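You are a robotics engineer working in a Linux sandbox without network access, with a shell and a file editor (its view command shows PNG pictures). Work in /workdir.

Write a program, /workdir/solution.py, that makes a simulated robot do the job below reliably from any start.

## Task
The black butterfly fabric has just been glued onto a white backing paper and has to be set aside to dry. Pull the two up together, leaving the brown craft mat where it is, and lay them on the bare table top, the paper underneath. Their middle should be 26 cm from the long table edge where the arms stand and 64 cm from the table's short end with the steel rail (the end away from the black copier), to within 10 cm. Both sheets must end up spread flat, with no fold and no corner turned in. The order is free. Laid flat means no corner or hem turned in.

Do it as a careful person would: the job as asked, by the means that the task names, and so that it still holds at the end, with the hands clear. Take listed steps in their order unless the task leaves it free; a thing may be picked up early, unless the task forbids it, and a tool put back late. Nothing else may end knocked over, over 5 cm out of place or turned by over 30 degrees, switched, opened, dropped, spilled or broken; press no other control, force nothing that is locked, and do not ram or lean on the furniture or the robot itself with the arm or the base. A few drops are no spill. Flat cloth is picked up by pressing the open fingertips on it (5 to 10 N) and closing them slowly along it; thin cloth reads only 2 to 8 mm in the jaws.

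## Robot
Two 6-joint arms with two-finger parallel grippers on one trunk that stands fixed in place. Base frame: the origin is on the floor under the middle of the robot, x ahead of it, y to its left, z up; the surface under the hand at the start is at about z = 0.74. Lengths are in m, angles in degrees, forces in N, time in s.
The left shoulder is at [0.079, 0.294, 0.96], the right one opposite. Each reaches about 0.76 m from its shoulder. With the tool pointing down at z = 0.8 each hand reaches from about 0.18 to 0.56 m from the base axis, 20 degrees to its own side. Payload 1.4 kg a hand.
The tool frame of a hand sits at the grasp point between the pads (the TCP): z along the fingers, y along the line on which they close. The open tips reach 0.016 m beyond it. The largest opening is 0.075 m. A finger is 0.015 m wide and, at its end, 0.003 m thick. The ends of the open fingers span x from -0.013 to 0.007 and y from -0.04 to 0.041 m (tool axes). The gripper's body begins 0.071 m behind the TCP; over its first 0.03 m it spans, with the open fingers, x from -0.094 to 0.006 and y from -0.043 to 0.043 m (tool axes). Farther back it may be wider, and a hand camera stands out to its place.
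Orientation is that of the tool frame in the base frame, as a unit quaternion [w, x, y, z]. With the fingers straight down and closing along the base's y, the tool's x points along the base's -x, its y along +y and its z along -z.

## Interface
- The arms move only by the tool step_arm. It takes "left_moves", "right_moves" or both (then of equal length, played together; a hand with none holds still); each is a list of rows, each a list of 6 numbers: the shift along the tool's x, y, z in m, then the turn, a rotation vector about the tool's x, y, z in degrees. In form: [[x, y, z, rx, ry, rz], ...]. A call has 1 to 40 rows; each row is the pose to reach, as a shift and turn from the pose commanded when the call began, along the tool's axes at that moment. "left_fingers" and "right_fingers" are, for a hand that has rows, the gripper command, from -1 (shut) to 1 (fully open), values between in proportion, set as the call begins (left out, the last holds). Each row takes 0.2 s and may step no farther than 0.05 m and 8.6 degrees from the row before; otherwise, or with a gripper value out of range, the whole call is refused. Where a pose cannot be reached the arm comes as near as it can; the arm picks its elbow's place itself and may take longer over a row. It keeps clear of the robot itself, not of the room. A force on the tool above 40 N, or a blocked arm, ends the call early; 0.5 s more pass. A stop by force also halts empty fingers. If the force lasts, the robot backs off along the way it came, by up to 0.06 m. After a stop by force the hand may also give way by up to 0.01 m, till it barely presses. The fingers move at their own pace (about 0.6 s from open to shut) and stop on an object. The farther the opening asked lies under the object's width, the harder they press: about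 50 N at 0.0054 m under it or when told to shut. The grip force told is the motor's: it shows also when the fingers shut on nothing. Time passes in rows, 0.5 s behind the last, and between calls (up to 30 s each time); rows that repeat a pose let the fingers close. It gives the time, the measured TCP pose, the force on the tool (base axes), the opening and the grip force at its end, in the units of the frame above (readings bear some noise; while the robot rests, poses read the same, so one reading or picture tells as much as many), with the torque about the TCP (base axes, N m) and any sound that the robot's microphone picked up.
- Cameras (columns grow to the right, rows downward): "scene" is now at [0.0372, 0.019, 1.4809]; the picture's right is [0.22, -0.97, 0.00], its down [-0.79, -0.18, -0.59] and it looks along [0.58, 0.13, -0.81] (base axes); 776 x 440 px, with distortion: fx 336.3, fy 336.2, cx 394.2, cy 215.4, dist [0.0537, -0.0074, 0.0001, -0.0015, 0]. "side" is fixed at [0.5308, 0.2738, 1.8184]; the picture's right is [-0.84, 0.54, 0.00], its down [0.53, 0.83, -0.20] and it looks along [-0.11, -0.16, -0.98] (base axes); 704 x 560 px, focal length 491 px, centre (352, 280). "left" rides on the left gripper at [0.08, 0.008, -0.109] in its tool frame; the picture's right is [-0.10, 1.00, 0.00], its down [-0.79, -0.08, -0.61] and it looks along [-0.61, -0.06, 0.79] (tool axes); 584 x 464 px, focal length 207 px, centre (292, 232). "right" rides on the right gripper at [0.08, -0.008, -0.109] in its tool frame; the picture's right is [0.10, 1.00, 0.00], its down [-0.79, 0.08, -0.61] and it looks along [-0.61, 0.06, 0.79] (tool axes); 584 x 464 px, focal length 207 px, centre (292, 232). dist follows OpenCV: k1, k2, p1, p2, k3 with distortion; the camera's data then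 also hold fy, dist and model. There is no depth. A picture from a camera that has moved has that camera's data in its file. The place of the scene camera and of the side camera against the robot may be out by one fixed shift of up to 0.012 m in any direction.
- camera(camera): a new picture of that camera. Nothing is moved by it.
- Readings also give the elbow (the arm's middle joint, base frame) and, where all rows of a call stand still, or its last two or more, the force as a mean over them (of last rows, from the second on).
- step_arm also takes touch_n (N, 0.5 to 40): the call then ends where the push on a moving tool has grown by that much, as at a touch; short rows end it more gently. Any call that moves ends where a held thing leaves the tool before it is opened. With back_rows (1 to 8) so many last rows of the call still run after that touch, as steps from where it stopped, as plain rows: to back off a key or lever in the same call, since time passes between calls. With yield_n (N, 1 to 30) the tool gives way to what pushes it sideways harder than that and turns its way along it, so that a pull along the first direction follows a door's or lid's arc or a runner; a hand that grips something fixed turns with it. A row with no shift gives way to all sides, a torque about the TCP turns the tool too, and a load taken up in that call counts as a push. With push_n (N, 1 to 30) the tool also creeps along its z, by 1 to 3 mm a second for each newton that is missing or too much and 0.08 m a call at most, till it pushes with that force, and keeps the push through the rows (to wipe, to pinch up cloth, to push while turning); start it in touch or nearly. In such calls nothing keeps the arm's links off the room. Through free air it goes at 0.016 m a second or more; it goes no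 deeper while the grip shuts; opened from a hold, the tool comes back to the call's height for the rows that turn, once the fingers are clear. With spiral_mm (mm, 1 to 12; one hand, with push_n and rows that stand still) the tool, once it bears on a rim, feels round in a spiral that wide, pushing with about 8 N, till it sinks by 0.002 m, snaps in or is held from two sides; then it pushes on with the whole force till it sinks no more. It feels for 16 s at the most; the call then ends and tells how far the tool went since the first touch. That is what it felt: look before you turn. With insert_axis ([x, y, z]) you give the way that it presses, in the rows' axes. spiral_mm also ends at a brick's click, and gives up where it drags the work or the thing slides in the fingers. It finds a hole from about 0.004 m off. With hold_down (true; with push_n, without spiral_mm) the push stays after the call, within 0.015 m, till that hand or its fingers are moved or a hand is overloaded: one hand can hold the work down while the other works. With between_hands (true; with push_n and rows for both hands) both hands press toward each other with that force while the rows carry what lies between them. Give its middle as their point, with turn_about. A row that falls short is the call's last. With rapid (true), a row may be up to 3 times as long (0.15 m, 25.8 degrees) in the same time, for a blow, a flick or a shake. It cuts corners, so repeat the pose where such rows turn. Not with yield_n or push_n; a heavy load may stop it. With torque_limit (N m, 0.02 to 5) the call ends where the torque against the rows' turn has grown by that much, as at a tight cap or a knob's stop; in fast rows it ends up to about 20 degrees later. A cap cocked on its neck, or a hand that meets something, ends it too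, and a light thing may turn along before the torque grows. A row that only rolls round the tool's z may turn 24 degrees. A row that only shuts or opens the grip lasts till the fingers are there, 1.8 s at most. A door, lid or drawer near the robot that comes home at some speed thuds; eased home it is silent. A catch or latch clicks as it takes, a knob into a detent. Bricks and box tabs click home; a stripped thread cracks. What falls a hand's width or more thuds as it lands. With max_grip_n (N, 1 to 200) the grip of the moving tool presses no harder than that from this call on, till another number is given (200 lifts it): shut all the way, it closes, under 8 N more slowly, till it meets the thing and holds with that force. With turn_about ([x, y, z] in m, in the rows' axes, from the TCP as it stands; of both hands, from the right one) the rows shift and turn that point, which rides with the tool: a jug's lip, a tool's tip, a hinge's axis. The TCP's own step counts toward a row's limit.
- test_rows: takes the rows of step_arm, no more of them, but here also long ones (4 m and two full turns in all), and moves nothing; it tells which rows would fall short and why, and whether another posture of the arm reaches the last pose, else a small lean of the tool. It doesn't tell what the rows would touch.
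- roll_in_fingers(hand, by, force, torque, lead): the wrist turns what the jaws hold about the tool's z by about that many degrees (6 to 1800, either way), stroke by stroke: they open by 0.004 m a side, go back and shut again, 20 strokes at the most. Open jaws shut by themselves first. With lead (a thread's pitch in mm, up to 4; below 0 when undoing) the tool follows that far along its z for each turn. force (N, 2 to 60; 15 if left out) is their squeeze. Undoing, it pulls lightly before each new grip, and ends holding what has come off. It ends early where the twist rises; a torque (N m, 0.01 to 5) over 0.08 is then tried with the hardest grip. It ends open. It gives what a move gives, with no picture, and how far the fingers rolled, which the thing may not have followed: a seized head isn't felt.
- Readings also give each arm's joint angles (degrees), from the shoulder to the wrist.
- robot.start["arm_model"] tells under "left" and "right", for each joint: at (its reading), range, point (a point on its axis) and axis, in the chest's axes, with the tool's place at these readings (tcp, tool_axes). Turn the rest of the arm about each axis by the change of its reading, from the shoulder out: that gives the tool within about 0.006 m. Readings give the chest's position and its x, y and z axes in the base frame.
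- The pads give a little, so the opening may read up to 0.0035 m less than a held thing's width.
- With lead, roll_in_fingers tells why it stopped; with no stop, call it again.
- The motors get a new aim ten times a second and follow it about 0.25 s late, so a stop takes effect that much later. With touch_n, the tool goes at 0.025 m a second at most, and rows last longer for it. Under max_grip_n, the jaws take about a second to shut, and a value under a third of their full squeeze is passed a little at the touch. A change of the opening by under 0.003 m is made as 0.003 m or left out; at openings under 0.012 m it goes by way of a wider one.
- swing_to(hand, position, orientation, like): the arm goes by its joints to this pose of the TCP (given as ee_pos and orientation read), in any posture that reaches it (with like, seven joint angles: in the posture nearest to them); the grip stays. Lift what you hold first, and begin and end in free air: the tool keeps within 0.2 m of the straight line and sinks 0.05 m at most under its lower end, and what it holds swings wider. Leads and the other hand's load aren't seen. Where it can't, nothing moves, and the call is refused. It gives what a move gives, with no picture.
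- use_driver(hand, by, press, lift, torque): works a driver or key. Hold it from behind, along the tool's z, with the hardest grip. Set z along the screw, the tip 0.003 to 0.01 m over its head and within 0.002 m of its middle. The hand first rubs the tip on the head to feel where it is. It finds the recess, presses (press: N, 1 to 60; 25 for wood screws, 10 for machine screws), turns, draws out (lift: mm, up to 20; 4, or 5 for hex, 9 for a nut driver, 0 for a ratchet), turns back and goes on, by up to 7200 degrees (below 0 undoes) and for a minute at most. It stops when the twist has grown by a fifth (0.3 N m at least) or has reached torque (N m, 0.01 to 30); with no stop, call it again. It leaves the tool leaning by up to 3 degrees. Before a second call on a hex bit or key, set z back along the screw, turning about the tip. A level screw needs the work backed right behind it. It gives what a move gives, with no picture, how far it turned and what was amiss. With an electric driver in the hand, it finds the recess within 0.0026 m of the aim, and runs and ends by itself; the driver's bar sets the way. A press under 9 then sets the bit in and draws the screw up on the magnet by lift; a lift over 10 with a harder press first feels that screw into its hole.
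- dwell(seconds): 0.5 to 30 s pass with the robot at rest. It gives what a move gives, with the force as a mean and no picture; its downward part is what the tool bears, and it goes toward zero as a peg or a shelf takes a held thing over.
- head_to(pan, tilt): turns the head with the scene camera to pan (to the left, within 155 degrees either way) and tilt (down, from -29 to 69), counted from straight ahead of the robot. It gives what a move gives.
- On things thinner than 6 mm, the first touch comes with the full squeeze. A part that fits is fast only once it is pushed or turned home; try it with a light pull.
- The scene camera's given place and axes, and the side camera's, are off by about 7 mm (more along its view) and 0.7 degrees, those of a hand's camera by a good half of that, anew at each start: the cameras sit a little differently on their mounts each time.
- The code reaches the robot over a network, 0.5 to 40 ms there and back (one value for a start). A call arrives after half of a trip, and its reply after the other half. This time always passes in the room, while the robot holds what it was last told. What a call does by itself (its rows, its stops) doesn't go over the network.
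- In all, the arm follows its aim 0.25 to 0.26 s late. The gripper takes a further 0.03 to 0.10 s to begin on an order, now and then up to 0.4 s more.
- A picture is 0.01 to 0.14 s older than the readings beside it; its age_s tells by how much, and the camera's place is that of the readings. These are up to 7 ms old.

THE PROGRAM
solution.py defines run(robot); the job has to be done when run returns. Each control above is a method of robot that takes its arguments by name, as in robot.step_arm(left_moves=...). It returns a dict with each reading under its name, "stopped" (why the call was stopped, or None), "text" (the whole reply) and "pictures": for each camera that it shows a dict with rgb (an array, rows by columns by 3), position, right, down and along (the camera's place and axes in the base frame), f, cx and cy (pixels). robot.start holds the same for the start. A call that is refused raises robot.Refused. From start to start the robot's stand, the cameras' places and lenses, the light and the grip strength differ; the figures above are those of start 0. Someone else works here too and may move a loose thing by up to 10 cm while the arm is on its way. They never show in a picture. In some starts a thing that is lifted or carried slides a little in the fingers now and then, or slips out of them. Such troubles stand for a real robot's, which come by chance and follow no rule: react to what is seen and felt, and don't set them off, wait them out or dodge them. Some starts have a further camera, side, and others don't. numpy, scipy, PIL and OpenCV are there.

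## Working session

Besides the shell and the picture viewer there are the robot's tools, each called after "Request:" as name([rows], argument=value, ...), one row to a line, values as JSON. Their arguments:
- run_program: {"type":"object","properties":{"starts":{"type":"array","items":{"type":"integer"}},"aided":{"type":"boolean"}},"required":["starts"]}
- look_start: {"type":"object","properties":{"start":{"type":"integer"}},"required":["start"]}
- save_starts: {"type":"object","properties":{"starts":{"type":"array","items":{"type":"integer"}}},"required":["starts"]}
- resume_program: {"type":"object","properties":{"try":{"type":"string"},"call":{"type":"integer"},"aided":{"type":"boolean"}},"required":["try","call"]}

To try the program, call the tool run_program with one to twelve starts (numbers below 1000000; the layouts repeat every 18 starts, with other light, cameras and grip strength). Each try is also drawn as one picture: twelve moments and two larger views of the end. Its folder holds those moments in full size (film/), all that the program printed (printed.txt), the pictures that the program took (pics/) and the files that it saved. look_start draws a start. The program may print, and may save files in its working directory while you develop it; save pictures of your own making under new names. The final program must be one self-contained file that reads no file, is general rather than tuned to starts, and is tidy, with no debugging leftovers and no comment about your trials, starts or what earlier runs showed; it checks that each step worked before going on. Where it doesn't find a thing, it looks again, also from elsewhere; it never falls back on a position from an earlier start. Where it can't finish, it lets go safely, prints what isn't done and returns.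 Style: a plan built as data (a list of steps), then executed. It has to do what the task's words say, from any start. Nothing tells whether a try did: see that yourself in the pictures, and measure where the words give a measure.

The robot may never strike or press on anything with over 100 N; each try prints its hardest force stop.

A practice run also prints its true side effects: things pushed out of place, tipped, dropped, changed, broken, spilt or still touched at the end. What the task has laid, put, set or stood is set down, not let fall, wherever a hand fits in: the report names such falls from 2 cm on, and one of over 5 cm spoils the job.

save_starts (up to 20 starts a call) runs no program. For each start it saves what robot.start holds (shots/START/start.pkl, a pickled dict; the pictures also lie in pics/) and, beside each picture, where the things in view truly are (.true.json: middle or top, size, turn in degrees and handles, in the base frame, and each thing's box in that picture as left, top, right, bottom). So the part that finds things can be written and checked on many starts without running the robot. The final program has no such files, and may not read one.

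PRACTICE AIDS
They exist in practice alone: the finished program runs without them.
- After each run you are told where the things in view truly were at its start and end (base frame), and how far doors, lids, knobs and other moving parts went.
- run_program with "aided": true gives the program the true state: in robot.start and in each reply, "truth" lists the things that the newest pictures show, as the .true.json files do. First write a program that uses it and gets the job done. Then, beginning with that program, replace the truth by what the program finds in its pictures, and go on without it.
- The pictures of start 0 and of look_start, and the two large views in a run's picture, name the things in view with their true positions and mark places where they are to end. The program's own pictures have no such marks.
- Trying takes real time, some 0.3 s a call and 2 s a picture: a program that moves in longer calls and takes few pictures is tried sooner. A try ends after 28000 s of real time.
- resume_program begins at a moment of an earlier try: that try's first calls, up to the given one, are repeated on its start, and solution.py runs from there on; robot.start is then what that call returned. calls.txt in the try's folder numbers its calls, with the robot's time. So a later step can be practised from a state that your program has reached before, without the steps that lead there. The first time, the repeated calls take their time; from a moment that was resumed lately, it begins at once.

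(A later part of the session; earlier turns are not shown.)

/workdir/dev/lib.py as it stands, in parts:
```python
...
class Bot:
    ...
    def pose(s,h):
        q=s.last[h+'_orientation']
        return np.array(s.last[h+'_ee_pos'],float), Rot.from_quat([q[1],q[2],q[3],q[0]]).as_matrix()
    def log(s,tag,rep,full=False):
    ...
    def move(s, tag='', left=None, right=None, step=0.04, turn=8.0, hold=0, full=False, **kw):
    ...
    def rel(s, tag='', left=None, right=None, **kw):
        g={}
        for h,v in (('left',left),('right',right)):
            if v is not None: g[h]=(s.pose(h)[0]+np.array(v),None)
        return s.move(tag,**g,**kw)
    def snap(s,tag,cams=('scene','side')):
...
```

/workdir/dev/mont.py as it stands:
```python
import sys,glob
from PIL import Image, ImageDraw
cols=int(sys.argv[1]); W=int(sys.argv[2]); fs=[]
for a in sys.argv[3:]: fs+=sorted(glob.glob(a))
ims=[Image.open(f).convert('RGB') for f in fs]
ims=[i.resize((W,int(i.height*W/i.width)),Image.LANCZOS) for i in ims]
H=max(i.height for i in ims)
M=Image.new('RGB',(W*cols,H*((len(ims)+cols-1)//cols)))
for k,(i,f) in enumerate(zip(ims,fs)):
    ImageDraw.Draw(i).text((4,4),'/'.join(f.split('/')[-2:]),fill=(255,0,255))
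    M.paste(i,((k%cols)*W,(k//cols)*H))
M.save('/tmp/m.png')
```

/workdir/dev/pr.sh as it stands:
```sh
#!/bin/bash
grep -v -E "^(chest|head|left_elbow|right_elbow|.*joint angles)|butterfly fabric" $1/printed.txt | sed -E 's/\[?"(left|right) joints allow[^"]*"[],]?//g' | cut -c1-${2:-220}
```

View /tmp/m.png

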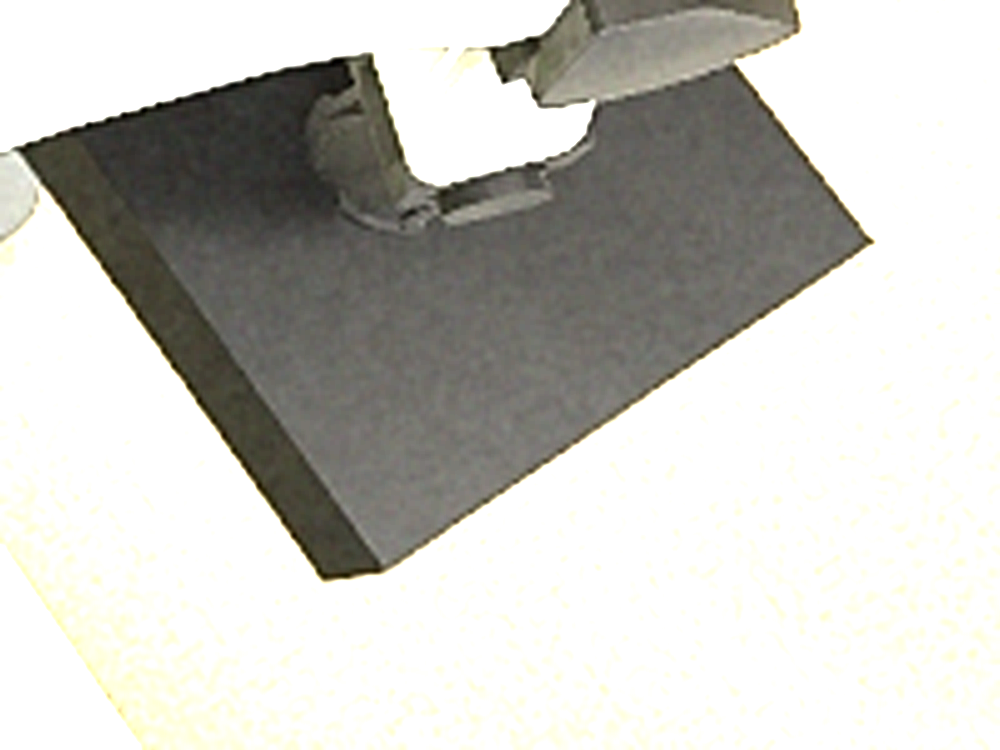

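```bash
cd /workdir; sed -E "s/left hand would fall short: //; s/the arm would meet the robot's body/BODY/; s/no clear posture reaches the last pose from here/none/; s/row 2 \(row 2: //; s/ and 0.0 degrees//" runs/009_start0/printed.txt | cut -c1-170 | grep -E " 0.235 "
```

```text
1 camx 0.98 -100 20 0.235 -0.06 row 1, 2 (row 1: joint 6 at its end (1 is at the shoulder); short by 0.002 m and 3.0 degrees; none)
1 camx 0.98 -100 35 0.235 -0.06 row 1, 2 (row 1: joint 6 at its end (1 is at the shoulder); short by 0.014 m and 13.0 degrees; none)
1 camx 0.98 -100 50 0.235 -0.06 row 1, 2 (row 1: joint 6 at its end (1 is at the shoulder); short by 0.018 m and 17.0 degrees; none)
1 camx 1.0 -90 20 0.235 -0.06 BODY; short by 0.076 m; none)
1 camx 1.0 -90 35 0.235 -0.06 BODY; short by 0.035 m; none)
1 camx 1.0 -90 50 0.235 -0.06 row 1, 2 (row 1: joint 6 at its end (1 is at the shoulder); short by 0.006 m and 6.0 degrees; none)
1 camx 0.97 -75 20 0.235 -0.06 row 1, 2 (row 1: BODY; short by 0.005 m and 4.0 degrees; none)
1 camx 0.97 -75 35 0.235 -0.06 BODY; short by 0.055 m; none; it does with the tool turned by [-4.0, 17.0, -25.0] degrees about the base axes)
1 camx 0.97 -75 50 0.235 -0.06 BODY; short by 0.05 m; none)
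1 camx 0.87 -60 20 0.235 -0.06 row 1, 2 (row 1: BODY; short by 0.014 m and 10.0 degrees; none)
1 camx 0.87 -60 35 0.235 -0.06 BODY; short by 0.073 m; none)
1 camx 0.87 -60 50 0.235 -0.06 BODY; short by 0.064 m; none)
1 camx 0.71 -45 20 0.235 -0.06 row 1, 2 (row 1: BODY; short by 0.016 m and 10.0 degrees; none)
1 camx 0.71 -45 35 0.235 -0.06 BODY; short by 0.09 m; none)
1 camx 0.71 -45 50 0.235 -0.06 BODY; short by 0.066 m; none)
-1 camx -0.98 -100 20 0.235 -0.06 every row is in reach
-1 camx -0.98 -100 35 0.235 -0.06 BODY; short by 0.016 m; none; it does with the tool turned by [-15.0, 3.0, 0.0] degrees about the base axes)
-1 camx -0.98 -100 50 0.235 -0.06 BODY; short by 0.022 m; none; it does with the tool turned by [-9.0, 10.0, -7.0] degrees about the base axes)
-1 camx -1.0 -90 20 0.235 -0.06 BODY; short by 0.039 m; another posture of the arm reaches the last pose)
-1 camx -1.0 -90 35 0.235 -0.06 BODY; short by 0.039 m; none; it does with the tool turned by [-15.0, 0.0, 0.0] degrees about the base axes)
-1 camx -1.0 -90 50 0.235 -0.06 BODY; short by 0.041 m; none; it does with the tool turned by [0.0, 12.0, -10.0] degrees about the base axes)
-1 camx -0.97 -75 20 0.235 -0.06 BODY; short by 0.07 m; none; it does with the tool turned by [-3.0, 10.0, -28.0] degrees about the base axes)
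-1 camx -0.97 -75 35 0.235 -0.06 BODY; short by 0.066 m; none; it does with the tool turned by [-4.0, 17.0, -25.0] degrees about the base axes)
-1 camx -0.97 -75 50 0.235 -0.06 BODY; short by 0.061 m; none; it does with the tool turned by [-6.0, 22.0, -19.0] degrees about the base axes)
-1 camx -0.87 -60 20 0.235 -0.06 BODY; short by 0.092 m; none)
-1 camx -0.87 -60 35 0.235 -0.06 BODY; short by 0.088 m; none)
-1 camx -0.87 -60 50 0.235 -0.06 BODY; short by 0.075 m; none)
-1 camx -0.71 -45 20 0.235 -0.06 BODY; short by 0.113 m; none)
-1 camx -0.71 -45 35 0.235 -0.06 BODY; short by 0.097 m; none)
-1 camx -0.71 -45 50 0.235 -0.06 BODY; short by 0.078 m; none)
```

```bash
cd /workdir/dev; cat > e9.py <<'EOF'
def run(robot):
    b=Bot(robot)
    b.log('start',robot.start)
    p0,R=b.pose('left')
    for f in (0.7,0.3):
        b.rel(f'close{f}',left=[0,0,0],hold=1,push_n=10,yield_n=5,left_fingers=f)
    b.snap('half',('left',))
    b.move('lift',left=(p0+[0,0,0.07],R),step=0.015)
    b.snap('lift',('left','side'))
    b.move('lift',left=(p0+[0,0.02,0.12],R),step=0.02)
    b.snap('lift2',('left','side'))
    b.move('lower',left=(p0+[0,0.06,0.01],R),step=0.025)
    b.rel('open',left=[0,0,0],hold=2,left_fingers=1)
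    b.rel('up',left=[0,0,0.06])
    b.snap('end',('left','side'))
EOF
cat lib.py e9.py > ../solution.py
```

```text
(no output)
```

Request:
resume_program(try="007_start0", call=32, aided=true)

```text
start 0: the program ran to its end; ended at 46 s after 14 calls; force stops 0; side effects: craft mat is still touched; picture: runs/010_start0/film.png
truly, at the start (base frame, m): backing paper middle [0.41, -0.216, 0.74], its own corners [[0.567, -0.042, 0.74], [0.253, -0.042, 0.74], [0.253, -0.39, 0.74], [0.567, -0.39, 0.74]], 100% lying open; craft table gluing end top [0.51, 0.26, 0.74], turned 180.0 degrees; butterfly fabric middle [0.41, -0.213, 0.741], its own corners [[0.567, -0.042, 0.741], [0.253, -0.042, 0.741], [0.253, -0.384, 0.741], [0.567, -0.384, 0.741]], 100% lying open; craft mat middle [0.438, -0.205, 0.74], its own corners [[0.623, 0.048, 0.74], [0.245, 0.042, 0.74], [0.253, -0.458, 0.74], [0.631, -0.452, 0.74]], 100% lying open
truly, at the end (base frame, m): backing paper middle [0.424, -0.079, 0.742], its own corners [[0.568, 0.103, 0.74], [0.261, 0.088, 0.74], [0.275, -0.26, 0.74], [0.589, -0.245, 0.74]], 100% lying open; craft table gluing end top [0.51, 0.26, 0.74], turned 180.0 degrees; butterfly fabric middle [0.424, -0.076, 0.743], its own corners [[0.568, 0.102, 0.741], [0.261, 0.088, 0.741], [0.275, -0.254, 0.741], [0.589, -0.239, 0.741]], 100% lying open; square acrylic block middle [0.448, -0.586, 0.744], turned -153.0 degrees; plastic spoon middle [0.412, -0.591, 0.746], turned 23.0 degrees; measuring spoon middle [0.535, -0.567, 0.747], turned -39.0 degrees; stirring stick middle [0.571, -0.528, 0.742], turned -154.0 degrees; daisy trim strand middle [0.568, -0.534, 0.755], turned -9.0 degrees; lace daisy middle [0.589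, -0.537, 0.75], turned to -0.0 degrees (shut -100.0, open 100.0); craft mat middle [0.44, -0.205, 0.74], its own corners [[0.626, 0.046, 0.74], [0.248, 0.043, 0.74], [0.253, -0.457, 0.74], [0.631, -0.454, 0.74]], 100% lying open; lace daisy middle [0.61, -0.539, 0.75], turned to -0.0 degrees (shut -100.0, open 100.0); lace daisy middle [0.526, -0.625, 0.75], turned to -0.0 degrees (shut -100.0, open 100.0); lace daisy middle [0.547, -0.627, 0.75], turned to 0.0 degrees (shut -100.0, open 100.0); lace daisy middle [0.63, -0.542, 0.75], turned to 0.0 degrees (shut -100.0, open 100.0); long acrylic block middle [0.31, -0.649, 0.746], turned -166.0 degrees; lace daisy middle [0.567, -0.625, 0.75], turned to -0.0 degrees (shut -100.0, open 100.0)
truly, parts that move: lace daisy turns from -100 (shut) to 100 (open) degrees: -0 at the start, -0 to -0 on the way, -0 at the end; lace daisy turns from -100 (shut) to 100 (open) degrees: -0 at the start, -0 to -0 on the way, -0 at the end; lace daisy turns from -100 (shut) to 100 (open) degrees: -0 at the start, -0 to -0 on the way, -0 at the end; lace daisy turns from -100 (shut) to 100 (open) degrees: 0 at the start, 0 to 0 on the way, 0 at the end; lace daisy turns from -100 (shut) to 100 (open) degrees: 0 at the start, 0 to 0 on the way, 0 at the end; lace daisy turns from -100 (shut) to 100 (open) degrees: -0 at the start, -0 to -0 on the way, -0 at the end
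0.253, -0.457, 0.74], [0.631, -0.454, 0.74]] top 0.74 open 1.0
## lift t=42.0 stop=None
     left p=[0.4319, 0.092, 0.8734] z=[-0.044, 0.018, -0.999] y=[0.999, 0.003, -0.044] F=[-0.6, 0.2, -3.0] M=[-0.03, -0.02, 0.09] w=0.0499 g=0.2
     right p=[0.4149, -0.4272, 0.7551] z=[0.008, -0.01, -1.0] y=[0.0, 1.0, -0.01] F=[-2.9, 1.7, 12.3] M=[0.03, -0.02, 0.01] w=0.0 g=38.8 ["left joints allow a turn about the tool's z of: [60.0, -180.0]"]
    T lift2 backing paper [0.424, -0.079, 0.742] [[0.568, 0.103, 0.74], [0.261, 0.088, 0.74], [0.275, -0.26, 0.74], [0.589, -0.245, 0.74]] top 0.753 open 1.0
    T lift2 butterfly fabric [0.424, -0.076, 0.743] [[0.568, 0.102, 0.741], [0.261, 0.088, 0.741], [0.275, -0.254, 0.741], [0.589, -0.239, 0.741]] top 0.753 open 1.0
    T lift2 craft mat [0.44, -0.205, 0.74] [[0.626, 0.046, 0.74], [0.248, 0.043, 0.74], [0.253, -0.457, 0.74], [0.631, -0.454, 0.74]] top 0.74 open 1.0
## lower t=44.0 stop=None
     left p=[0.4404, 0.1311, 0.7771] z=[-0.01, 0.013, -1.0] y=[1.0, -0.003, -0.01] F=[-0.3, -1.2, 2.4] M=[0.03, 0.05, 0.05] w=0.0499 g=0.0
     right p=[0.4149, -0.4272, 0.7551] z=[0.008, -0.01, -1.0] y=[0.0, 1.0, -0.01] F=[-3.2, 1.3, 12.9] M=[0.02, -0.04, -0.02] w=0.0 g=37.8 ["left joints allow a turn about the tool's z of: [50.0, -190.0]"]
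## open t=45.3 stop=None
     left p=[0.4398, 0.1322, 0.7755] z=[-0.013, 0.013, -1.0] y=[1.0, -0.008, -0.013] F=[-0.6, -0.8, 0.3] M=[-0.04, 0.01, 0.05] w=0.0749 g=0.1
     right p=[0.4149, -0.4272, 0.7551] z=[0.008, -0.01, -1.0] y=[0.0, 1.0, -0.01] F=[-1.8, 0.2, 11.8] M=[0.02, -0.05, -0.02] w=0.0 g=38.5 ["left joints allow a turn about the tool's z of: [50.0, -190.0]"]
## up t=46.2 stop=None
     left p=[0.4358, 0.1345, 0.8247] z=[-0.037, 0.026, -0.999] y=[0.999, -0.008, -0.037] F=[-5.2, 3.6, -0.9] M=[-0.06, -0.03, 0.03] w=0.0749 g=0.0
     right p=[0.4149, -0.4271, 0.7551] z=[0.008, -0.01, -1.0] y=[-0.002, 1.0, -0.01] F=[-2.1, 1.1, 11.7] M=[0.0, 0.02, 0.03] w=0.0 g=38.8 ["left joints allow a turn about the tool's z of: [50.0, -190.0]"]
    T end backing paper [0.424, -0.079, 0.742] [[0.568, 0.103, 0.74], [0.261, 0.088, 0.74], [0.275, -0.26, 0.74], [0.589, -0.245, 0.74]] top 0.753 open 1.0
    T end butterfly fabric [0.424, -0.076, 0.743] [[0.568, 0.102, 0.741], [0.261, 0.088, 0.741], [0.275, -0.254, 0.741], [0.589, -0.239, 0.741]] top 0.753 open 1.0
    T end craft mat [0.44, -0.205, 0.74] [[0.626, 0.046, 0.74], [0.248, 0.043, 0.74], [0.253, -0.457, 0.74], [0.631, -0.454, 0.74]] top 0.74 open 1.0
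```

```bash
cd /workdir; R=$(ls -d runs/* | tail -1); dev/pr.sh $R | grep -v -E "craft mat|  right p" | head -44;  python3 dev/mont.py 4 470 $R/x*.png
```

```text
## start t=34.7 stop=None
     left p=[0.433, 0.0737, 0.7542] z=[-0.038, 0.03, -0.999] y=[0.999, -0.002, -0.038] F=[-2.9, 2.2, 13.0] M=[-0.02, -0.06, 0.0] w=0.0749 g=0.0
## close0.7 t=36.0 stop=None
     left p=[0.4335, 0.0737, 0.7545] z=[-0.034, 0.031, -0.999] y=[0.999, -0.001, -0.034] F=[-2.1, 1.2, 12.9] M=[-0.01, 0.09, -0.02] w=0.0627 g=1.4
## close0.3 t=37.8 stop=None
     left p=[0.4343, 0.073, 0.7542] z=[-0.035, 0.03, -0.999] y=[0.999, -0.005, -0.035] F=[-4.7, 2.2, 13.5] M=[-0.03, 0.02, -0.02] w=0.0471 g=2.2
    T half backing paper [0.433, -0.069, 0.746] [[0.575, 0.103, 0.74], [0.294, 0.111, 0.74], [0.272, -0.235, 0.74], [0.586, -0.243, 0.74]] top 0.772 open 0.97
## lift t=40.0 stop=None
     left p=[0.4233, 0.0773, 0.7801] z=[-0.089, 0.027, -0.996] y=[0.996, -0.0, -0.089] F=[2.5, -2.4, -1.4] M=[0.05, -0.02, -0.02] w=0.0499 g=0.1
    T lift backing paper [0.424, -0.079, 0.742] [[0.568, 0.103, 0.74], [0.261, 0.088, 0.74], [0.275, -0.26, 0.74], [0.589, -0.245, 0.74]] top 0.753 open 1.0
## lift t=42.0 stop=None
     left p=[0.4319, 0.092, 0.8734] z=[-0.044, 0.018, -0.999] y=[0.999, 0.003, -0.044] F=[-0.6, 0.2, -3.0] M=[-0.03, -0.02, 0.09] w=0.0499 g=0.2
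    T lift2 backing paper [0.424, -0.079, 0.742] [[0.568, 0.103, 0.74], [0.261, 0.088, 0.74], [0.275, -0.26, 0.74], [0.589, -0.245, 0.74]] top 0.753 open 1.0
## lower t=44.0 stop=None
     left p=[0.4404, 0.1311, 0.7771] z=[-0.01, 0.013, -1.0] y=[1.0, -0.003, -0.01] F=[-0.3, -1.2, 2.4] M=[0.03, 0.05, 0.05] w=0.0499 g=0.0
## open t=45.3 stop=None
     left p=[0.4398, 0.1322, 0.7755] z=[-0.013, 0.013, -1.0] y=[1.0, -0.008, -0.013] F=[-0.6, -0.8, 0.3] M=[-0.04, 0.01, 0.05] w=0.0749 g=0.1
## up t=46.2 stop=None
     left p=[0.4358, 0.1345, 0.8247] z=[-0.037, 0.026, -0.999] y=[0.999, -0.008, -0.037] F=[-5.2, 3.6, -0.9] M=[-0.06, -0.03, 0.03] w=0.0749 g=0.0
    T end backing paper [0.424, -0.079, 0.742] [[0.568, 0.103, 0.74], [0.261, 0.088, 0.74], [0.275, -0.26, 0.74], [0.589, -0.245, 0.74]] top 0.753 open 1.0
```

View /tmp/m.png

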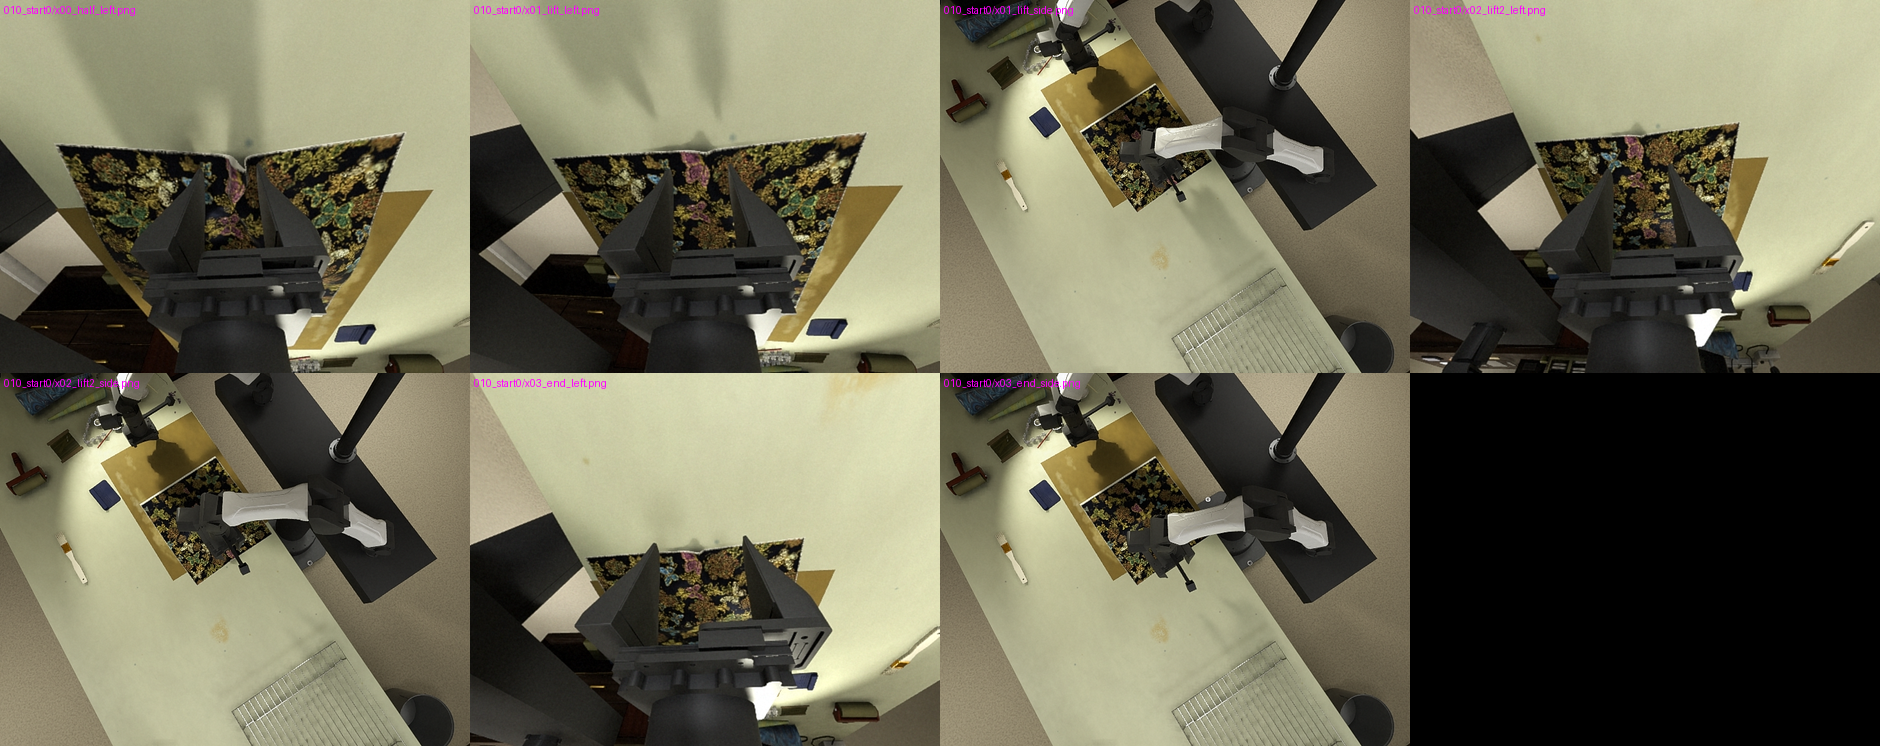

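```bash
cd /workdir; ls; ls dev runs; cat dev/lib.py; cat dev/pr.sh; cat dev/mont.py
```

```text
dev
pics
runs
shots
solution.py
start0
dev:
e1.py
e2.py
e3.py
e4.py
e5.py
e6.py
e7.py
e8.py
e9.py
kin.py
lib.py
mont.py
pr.sh
vis.py

runs:
002_start0
003_start0
004_start0
005_start0
006_start0
007_start0
008_start0
009_start0
010_start0
import numpy as np, json
from scipy.spatial.transform import Rotation as Rot, Slerp
from PIL import Image
DOWN = np.array([[-1.,0,0],[0,1,0],[0,0,-1]])
def RZ(d): return Rot.from_euler('z',d,degrees=True).as_matrix()
def RY(d): return Rot.from_euler('y',d,degrees=True).as_matrix()
def RX(d): return Rot.from_euler('x',d,degrees=True).as_matrix()
class Bot:
    def __init__(s, robot):
        s.r=robot; s.last=robot.start; s.n=0
    def pose(s,h):
        q=s.last[h+'_orientation']
        return np.array(s.last[h+'_ee_pos'],float), Rot.from_quat([q[1],q[2],q[3],q[0]]).as_matrix()
    def log(s,tag,rep,full=False):
        s.last={**s.last,**rep}
        if full: print('##',tag,rep['text']); return
        t=f"## {tag} t={rep.get('time_s')} stop={rep.get('stopped')}"
        for h in ('left','right'):
            p,R=s.pose(h)
            t+=f"\n     {h} p={p.round(4).tolist()} z={R[:,2].round(3).tolist()} y={R[:,1].round(3).tolist()} F={s.last[h+'_ft_force']} M={s.last[h+'_ft_torque']} w={s.last[h+'_grip_width']} g={s.last[h+'_grip_force']}"
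        extra=[l for l in rep['text'].split('\n') if not l.startswith(('time_s','left_','right_','chest','head'))]
        print(t, extra if extra else '')
    def move(s, tag='', left=None, right=None, step=0.04, turn=8.0, hold=0, full=False, **kw):
        goals={h:g for h,g in (('left',left),('right',right)) if g is not None}
        d={}; n=1
        for h,g in goals.items():
            p,R=s.pose(h)
            gp,gR=g
            dp=np.zeros(3) if gp is None else R.T@(np.array(gp)-p)
            dr=np.zeros(3) if gR is None else Rot.from_matrix(R.T@gR).as_rotvec(degrees=True)
            d[h]=np.r_[dp,dr]
            n=max(n,int(np.ceil(np.linalg.norm(dp)/step)),int(np.ceil(np.linalg.norm(dr)/turn)))
        n=min(n,40-hold)
        for h in d:
            kw[h+'_moves']=[(d[h]*min(1,(i+1)/n)).tolist() for i in range(n+hold)]
        rep=s.r.step_arm(**kw); s.log(tag,rep,full); return rep
    def rel(s, tag='', left=None, right=None, **kw):
        g={}
        for h,v in (('left',left),('right',right)):
            if v is not None: g[h]=(s.pose(h)[0]+np.array(v),None)
        return s.move(tag,**g,**kw)
    def snap(s,tag,cams=('scene','side')):
        out={}
        for c in cams:
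            try: rep=s.r.camera(camera=c)
            except s.r.Refused as e: print('refused',c,e); continue
            out[c]=rep['pictures'][c]
            Image.fromarray(out[c]['rgb']).save(f'x{s.n:02d}_{tag}_{c}.png')
            json.dump({k:(v.tolist() if hasattr(v,'tolist') else v) for k,v in out[c].items() if k!='rgb'},open(f'x{s.n:02d}_{tag}_{c}.json','w'))
            if 'truth' in rep and c==cams[0]:
                for th in rep['truth']:
                    if 'own_corners' in th: print('    T',tag,th['name'],th['centre'],th['own_corners'],'top',th['top_z'],'open',th['lies_open'])
        s.n+=1
        return out
def tilted(az,t,roll=0): return RZ(az)@RY(-t)@RZ(roll)@DOWN
def down_axis(b,h): return (b.pose(h)[1].T@np.array([0,0,-1.])).tolist()
#!/bin/bash
grep -v -E "^(chest|head|left_elbow|right_elbow|.*joint angles)|butterfly fabric" $1/printed.txt | sed -E 's/\[?"(left|right) joints allow[^"]*"[],]?//g' | cut -c1-${2:-220}
import sys,glob
from PIL import Image, ImageDraw
cols=int(sys.argv[1]); W=int(sys.argv[2]); fs=[]
for a in sys.argv[3:]: fs+=sorted(glob.glob(a))
ims=[Image.open(f).convert('RGB') for f in fs]
ims=[i.resize((W,int(i.height*W/i.width)),Image.LANCZOS) for i in ims]
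H=max(i.height for i in ims)
M=Image.new('RGB',(W*cols,H*((len(ims)+cols-1)//cols)))
for k,(i,f) in enumerate(zip(ims,fs)):
    ImageDraw.Draw(i).text((4,4),'/'.join(f.split('/')[-2:]),fill=(255,0,255))
    M.paste(i,((k%cols)*W,(k//cols)*H))
M.save('/tmp/m.png')
```

```bash
cd /workdir; cat dev/vis.py; cat dev/kin.py; for f in e4 e5 e6 e7 e9; do echo "--- $f"; cat dev/$f.py; done
```

```text
import numpy as np, cv2, json
from PIL import Image
from scipy.spatial.transform import Rotation as Rot
def load(f):
    c=json.load(open(f[:-4]+'.json')); c={k:(np.array(v) if isinstance(v,list) else v) for k,v in c.items()}
    c['rgb']=np.array(Image.open(f).convert('RGB')); return c
def project(c,P):
    R=np.array([c['right'],c['down'],c['along']]); Q=(P-c['position'])@R.T
    z=np.maximum(Q[...,2],1e-3); x=Q[...,0]/z; y=Q[...,1]/z
    if c.get('dist') is not None:
        k1,k2,p1,p2,k3=c['dist']; r2=np.minimum(x*x+y*y,4); s=1+k1*r2+k2*r2**2+k3*r2**3
        x,y=x*s+2*p1*x*y+p2*(r2+2*x*x), y*s+p1*(r2+2*y*y)+2*p2*x*y
    return np.stack([c['cx']+c['f']*x,c['cy']+c.get('fy',c['f'])*y],-1)
def ortho(c,x0=0.1,x1=1.1,y0=-0.8,y1=1.1,res=0.002,z=0.74):
    xs=np.arange(x1,x0,-res); ys=np.arange(y1,y0,-res)
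    P=np.stack(np.broadcast_arrays(xs[:,None],ys[None,:],z),-1)
    uv=project(c,P).astype(np.float32)
    return cv2.remap(c['rgb'],uv[...,0],uv[...,1],cv2.INTER_LINEAR)
def truepose(hand,ref,box=(0.2,0.7,-0.5,0.1),res=0.001):
    x0,x1,y0,y1=box
    A=ortho(ref,*box,res); B=ortho(hand,*box,res)
    sift=cv2.SIFT_create(); 
    ka,da=sift.detectAndCompute(cv2.cvtColor(A,cv2.COLOR_RGB2GRAY),None); kb,db=sift.detectAndCompute(cv2.cvtColor(B,cv2.COLOR_RGB2GRAY),None)
    m=[a for a,b in cv2.BFMatcher().knnMatch(db,da,k=2) if a.distance<0.8*b.distance]
    w=lambda k:[x1-k.pt[1]*res,y1-k.pt[0]*res,0.74]
    P=np.array([w(ka[a.trainIdx]) for a in m]); uv=project(hand,np.array([w(kb[a.queryIdx]) for a in m]))
    K=np.array([[hand['f'],0,hand['cx']],[0,hand['f'],hand['cy']],[0,0,1.]])
    R0=np.array([hand['right'],hand['down'],hand['along']])
    H,inl=cv2.findHomography(uv,P[:,:2]*1000,cv2.RANSAC,2.5); inl=np.flatnonzero(inl)
    ok,rv,tv=cv2.solvePnP(P[inl],uv[inl],K,None,cv2.Rodrigues(R0)[0],(-R0@hand['position']).reshape(3,1),True)
    R=cv2.Rodrigues(rv)[0]; pos=-R.T@tv.ravel()
    return len(m),len(inl),(pos-hand['position']).round(4),Rot.from_matrix(R.T@R0).as_rotvec(degrees=True).round(2),R.T@R0,pos
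if __name__=='__main__':
    d='/workdir/runs/002_start0/'
    for ref in ('x00_clear_side.png','x00_clear_scene.png'):
      for f in ('pics/000_right.png','x02_above_right.png'):
        r=truepose(load(d+f),load(d+ref)); print(ref,f,r[:4])
    Image.fromarray(np.vstack([ortho(load(d+'x00_clear_scene.png')),ortho(load(d+'x00_clear_side.png'))])).save('/tmp/m.png')
import numpy as np, pickle
from scipy.spatial.transform import Rotation as Rot
from scipy.optimize import least_squares
from lib import *
S=pickle.load(open('/workdir/shots/0/start.pkl','rb'))
CH=np.array(S['chest position'])
J=[0,1,3,4,5,6]
def fk(h,q,allp=False):
    m=S['arm_model'][h]; R=np.eye(3); t=np.zeros(3); pts=[]
    for k,j in enumerate(J):
        a=np.array(m['axis'][j]); p=np.array(m['point'][j])
        pts.append(R@p+t+CH)
        r=Rot.from_rotvec(a/np.linalg.norm(a)*np.radians(q[k]-m['at'][j])).as_matrix()
        t=t+R@(p-r@p); R=R@r
    P=R@np.array(m['tcp'])+t+CH; O=R@np.array(m['tool_axes']).T
    return (P,O,pts) if allp else (P,O)
def ik(h,p,R,q0=None):
    m=S['arm_model'][h]; rng=np.array(m['range'])[J]
    def res(q):
        P,O=fk(h,q); return np.r_[(P-p)*100,Rot.from_matrix(O.T@R).as_rotvec()*20]
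    best=None
    for s in ([q0] if q0 is not None else [np.array(m['at'])[J],[0,60,80,-30,90,0],[0,40,120,-60,90,0]]):
        r=least_squares(res,np.clip(s,rng[:,0]+.1,rng[:,1]-.1),bounds=(rng[:,0],rng[:,1]))
        if best is None or r.cost<best.cost: best=r
        if r.cost<1e-4: break
    return best.x, np.sqrt(2*best.cost)
if __name__=='__main__':
    print(fk('right',[26.9,50.0,82.2,48.2,90.0,27.1]))
    for tilt in (0,20,40,60,80,90):
        ok=[]
        for r in np.arange(0.05,0.8,0.02):
            q,e=ik('right',np.array([0.06+r,-0.3,0.757]),RY(-tilt)@DOWN)
            if e<0.05: ok.append((round(r,2),q.round().tolist()))
        print(tilt,ok[0],ok[-1])
--- e4
def run(robot):
    b=Bot(robot)
    robot.head_to(pan=0,tilt=58)
    RL=tilted(-47,20)
    b.move('above',left=([0.40,-0.07,0.82],RL),right=([0.41,-0.425,0.82],DOWN),left_fingers=-1,right_fingers=-1)
    b.move('above',left=([0.40,-0.075,0.768],RL),right=([0.41,-0.425,0.768],DOWN),hold=1)
    b.snap('above',('left','right','side'))
    b.rel('pushR',right=[0,0,0],hold=10,push_n=10,hold_down=True)
    b.rel('pushL',left=[0,0,0],hold=10,push_n=3,insert_axis=down_axis(b,'left'))
    b.snap('pressed',('scene',))
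    b.rel('slide',left=[0,0.04,0],step=0.008,push_n=3,insert_axis=down_axis(b,'left'))
    b.snap('slid1',('scene',))
    b.rel('slide',left=[0.02,0.11,0],step=0.01,push_n=3,insert_axis=down_axis(b,'left'))
    b.snap('slid2',('scene','side','left'))
    b.rel('up',left=[0,0,0.06])
    b.snap('up',('scene',))
--- e5
def run(robot):
    b=Bot(robot)
    R=RZ(-90)@DOWN
    b.move('above',left=([0.43,0.072,0.80],R),left_fingers=1)
    b.move('above',left=([0.43,0.072,0.77],R),hold=1)
    b.move('above',left=([0.43,0.072,0.765],R),hold=1)
    b.snap('above',('left','scene'))
    b.rel('push',left=[0,0,0],hold=10,push_n=10)
    for f in (0.6,0.2,-0.2,-0.6,-1):
        b.rel(f'close{f}',left=[0,0,0],hold=1,push_n=10,left_fingers=f)
        if f in (0.2,): b.snap('half',('left',))
    b.snap('closed',('left','side'))
    b.rel('lift',left=[0,0,0.09],step=0.015)
    b.snap('lift',('left','side','right','scene'))
    b.move('lift',left=([0.44,0.12,0.92],R),step=0.02)
    b.snap('lift2',('left','side','right','scene'))
    b.move('carry',left=([0.49,0.36,0.86],R),step=0.02)
    b.snap('carry',('left','side','right','scene'))
    b.move('lower',left=([0.50,0.41,0.765],R),step=0.015)
    b.snap('lower',('left','side'))
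    b.rel('open',left=[0,0,0],hold=3,left_fingers=1)
    b.snap('open',('left','side'))
    b.rel('up',left=[0,0,0.1])
    b.snap('end',('left','side'))
--- e6
def run(robot):
    b=Bot(robot)
    b.log('start',robot.start)
    def tip(a,n=3,**kw):
        b.log(f'tip{a}',robot.step_arm(left_moves=[[0,0,0,a,0,0]]*n,**kw))
    for i in range(5): tip(1.0,push_n=10)
    for i in range(3): tip(-1.0,push_n=10)
    tip(0,6,push_n=10,yield_n=2)
--- e7
def run(robot):
    b=Bot(robot)
    b.log('start',robot.start)
    for f in (0.7,0.3,-0.3):
        b.rel(f'close{f}',left=[0,0,0],hold=1,push_n=10,yield_n=5,left_fingers=f)
        b.snap('half',('left',))
    b.rel(f'close',left=[0,0,0],hold=3,left_fingers=-1)
    b.snap('closed',('left','side'))
    if b.last['left_grip_width']<0.0005: return
    R=b.pose('left')[1]
    b.rel('lift',left=[0,0,0.09],step=0.02)
    b.snap('lift',('left','side','right','scene'))
    b.move('lift',left=([0.44,0.12,0.92],R),step=0.025)
    b.snap('lift2',('left','side','right','scene'))
    b.move('carry',left=([0.49,0.36,0.86],R),step=0.03)
    b.snap('carry',('left','side','right','scene'))
    b.move('lower',left=([0.50,0.41,0.765],R),step=0.02)
    b.snap('lower',('left','side'))
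    b.rel('open',left=[0,0,0],hold=3,left_fingers=1)
    b.snap('open',('left','side'))
    b.rel('up',left=[0,0,0.1])
    b.snap('end',('left','side'))
--- e9
def run(robot):
    b=Bot(robot)
    b.log('start',robot.start)
    p0,R=b.pose('left')
    for f in (0.7,0.3):
        b.rel(f'close{f}',left=[0,0,0],hold=1,push_n=10,yield_n=5,left_fingers=f)
    b.snap('half',('left',))
    b.move('lift',left=(p0+[0,0,0.07],R),step=0.015)
    b.snap('lift',('left','side'))
    b.move('lift',left=(p0+[0,0.02,0.12],R),step=0.02)
    b.snap('lift2',('left','side'))
    b.move('lower',left=(p0+[0,0.06,0.01],R),step=0.025)
    b.rel('open',left=[0,0,0],hold=2,left_fingers=1)
    b.rel('up',left=[0,0,0.06])
    b.snap('end',('left','side'))
```

View /workdir/start0/pics/000_scene.png

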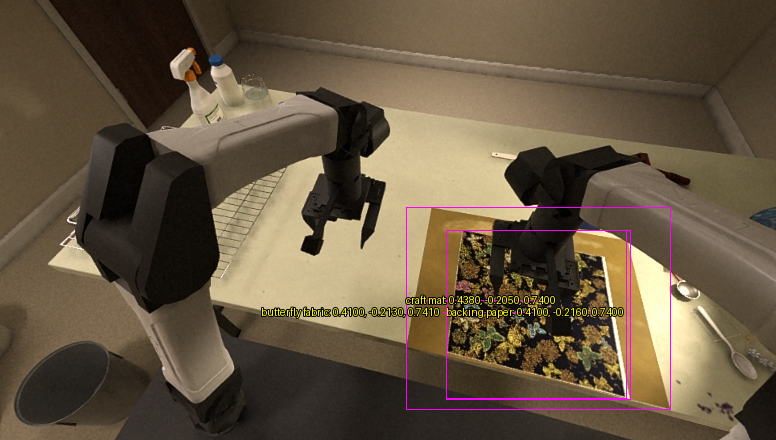

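```bash
cd /workdir; ls runs/008_start0 runs/008_start0/film runs/010_start0; cat runs/008_start0/calls.txt | tail -50; python3 dev/mont.py 3 520 'runs/008_start0/x*_left.png' 
```

```text
runs/008_start0:
calls.txt
film
film.png
pics
printed.txt
solution.py
x00_half_left.json
x00_half_left.png
x01_half_left.json
x01_half_left.png
x02_half_left.json
x02_half_left.png
x03_closed_left.json
x03_closed_left.png
x03_closed_side.json
x03_closed_side.png
x04_lift_left.json
x04_lift_left.png
x04_lift_right.json
x04_lift_right.png
x04_lift_scene.json
x04_lift_scene.png
x04_lift_side.json
x04_lift_side.png
x05_lift2_left.json
x05_lift2_left.png
x05_lift2_right.json
x05_lift2_right.png
x05_lift2_scene.json
x05_lift2_scene.png
x05_lift2_side.json
x05_lift2_side.png
x06_carry_left.json
x06_carry_left.png
x06_carry_right.json
x06_carry_right.png
x06_carry_scene.json
x06_carry_scene.png
x06_carry_side.json
x06_carry_side.png
x07_lower_left.json
x07_lower_left.png
x07_lower_side.json
x07_lower_side.png
x08_open_left.json
x08_open_left.png
x08_open_side.json
x08_open_side.png
x09_end_left.json
x09_end_left.png
x09_end_side.json
x09_end_side.png

runs/008_start0/film:
00_21s.png
01_26s.png
02_32s.png
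03_32s.png
04_38s.png
05_44s.png
06_44s.png
07_47s.png
08_50s.png
09_50s.png
10_55s.png
11_55s.png

runs/010_start0:
calls.txt
film
film.png
pics
printed.txt
solution.py
x00_half_left.json
x00_half_left.png
x01_lift_left.json
x01_lift_left.png
x01_lift_side.json
x01_lift_side.png
x02_lift2_left.json
x02_lift2_left.png
x02_lift2_side.json
x02_lift2_side.png
x03_end_left.json
x03_end_left.png
x03_end_side.json
x03_end_side.png
16 17.1 s step_arm
17 17.1 s camera
18 18.9 s step_arm
19 20.0 s step_arm
20 20.9 s step_arm
21 20.9 s camera
22 21.1 s camera
23 24.0 s step_arm
24 25.1 s step_arm
25 26.2 s step_arm
26 27.4 s step_arm
27 28.5 s step_arm
28 29.6 s step_arm
29 30.7 s step_arm
30 31.8 s step_arm
31 32.9 s step_arm
32 34.7 s step_arm
33 36.0 s step_arm
34 36.0 s camera
35 38.0 s step_arm
36 38.0 s camera
37 39.4 s step_arm
38 39.4 s camera
39 41.9 s step_arm
40 41.9 s camera
41 42.1 s camera
42 43.8 s step_arm
43 43.8 s camera
44 44.0 s camera
45 44.2 s camera
46 44.4 s camera
47 46.0 s step_arm
48 46.0 s camera
49 46.2 s camera
50 46.4 s camera
51 46.6 s camera
52 49.1 s step_arm
53 49.1 s camera
54 49.3 s camera
55 49.5 s camera
56 49.7 s camera
57 51.6 s step_arm
58 51.7 s camera
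59 51.8 s camera
60 53.7 s step_arm
61 53.8 s camera
62 53.9 s camera
63 55.3 s step_arm
64 55.3 s camera
65 55.5 s camera
```

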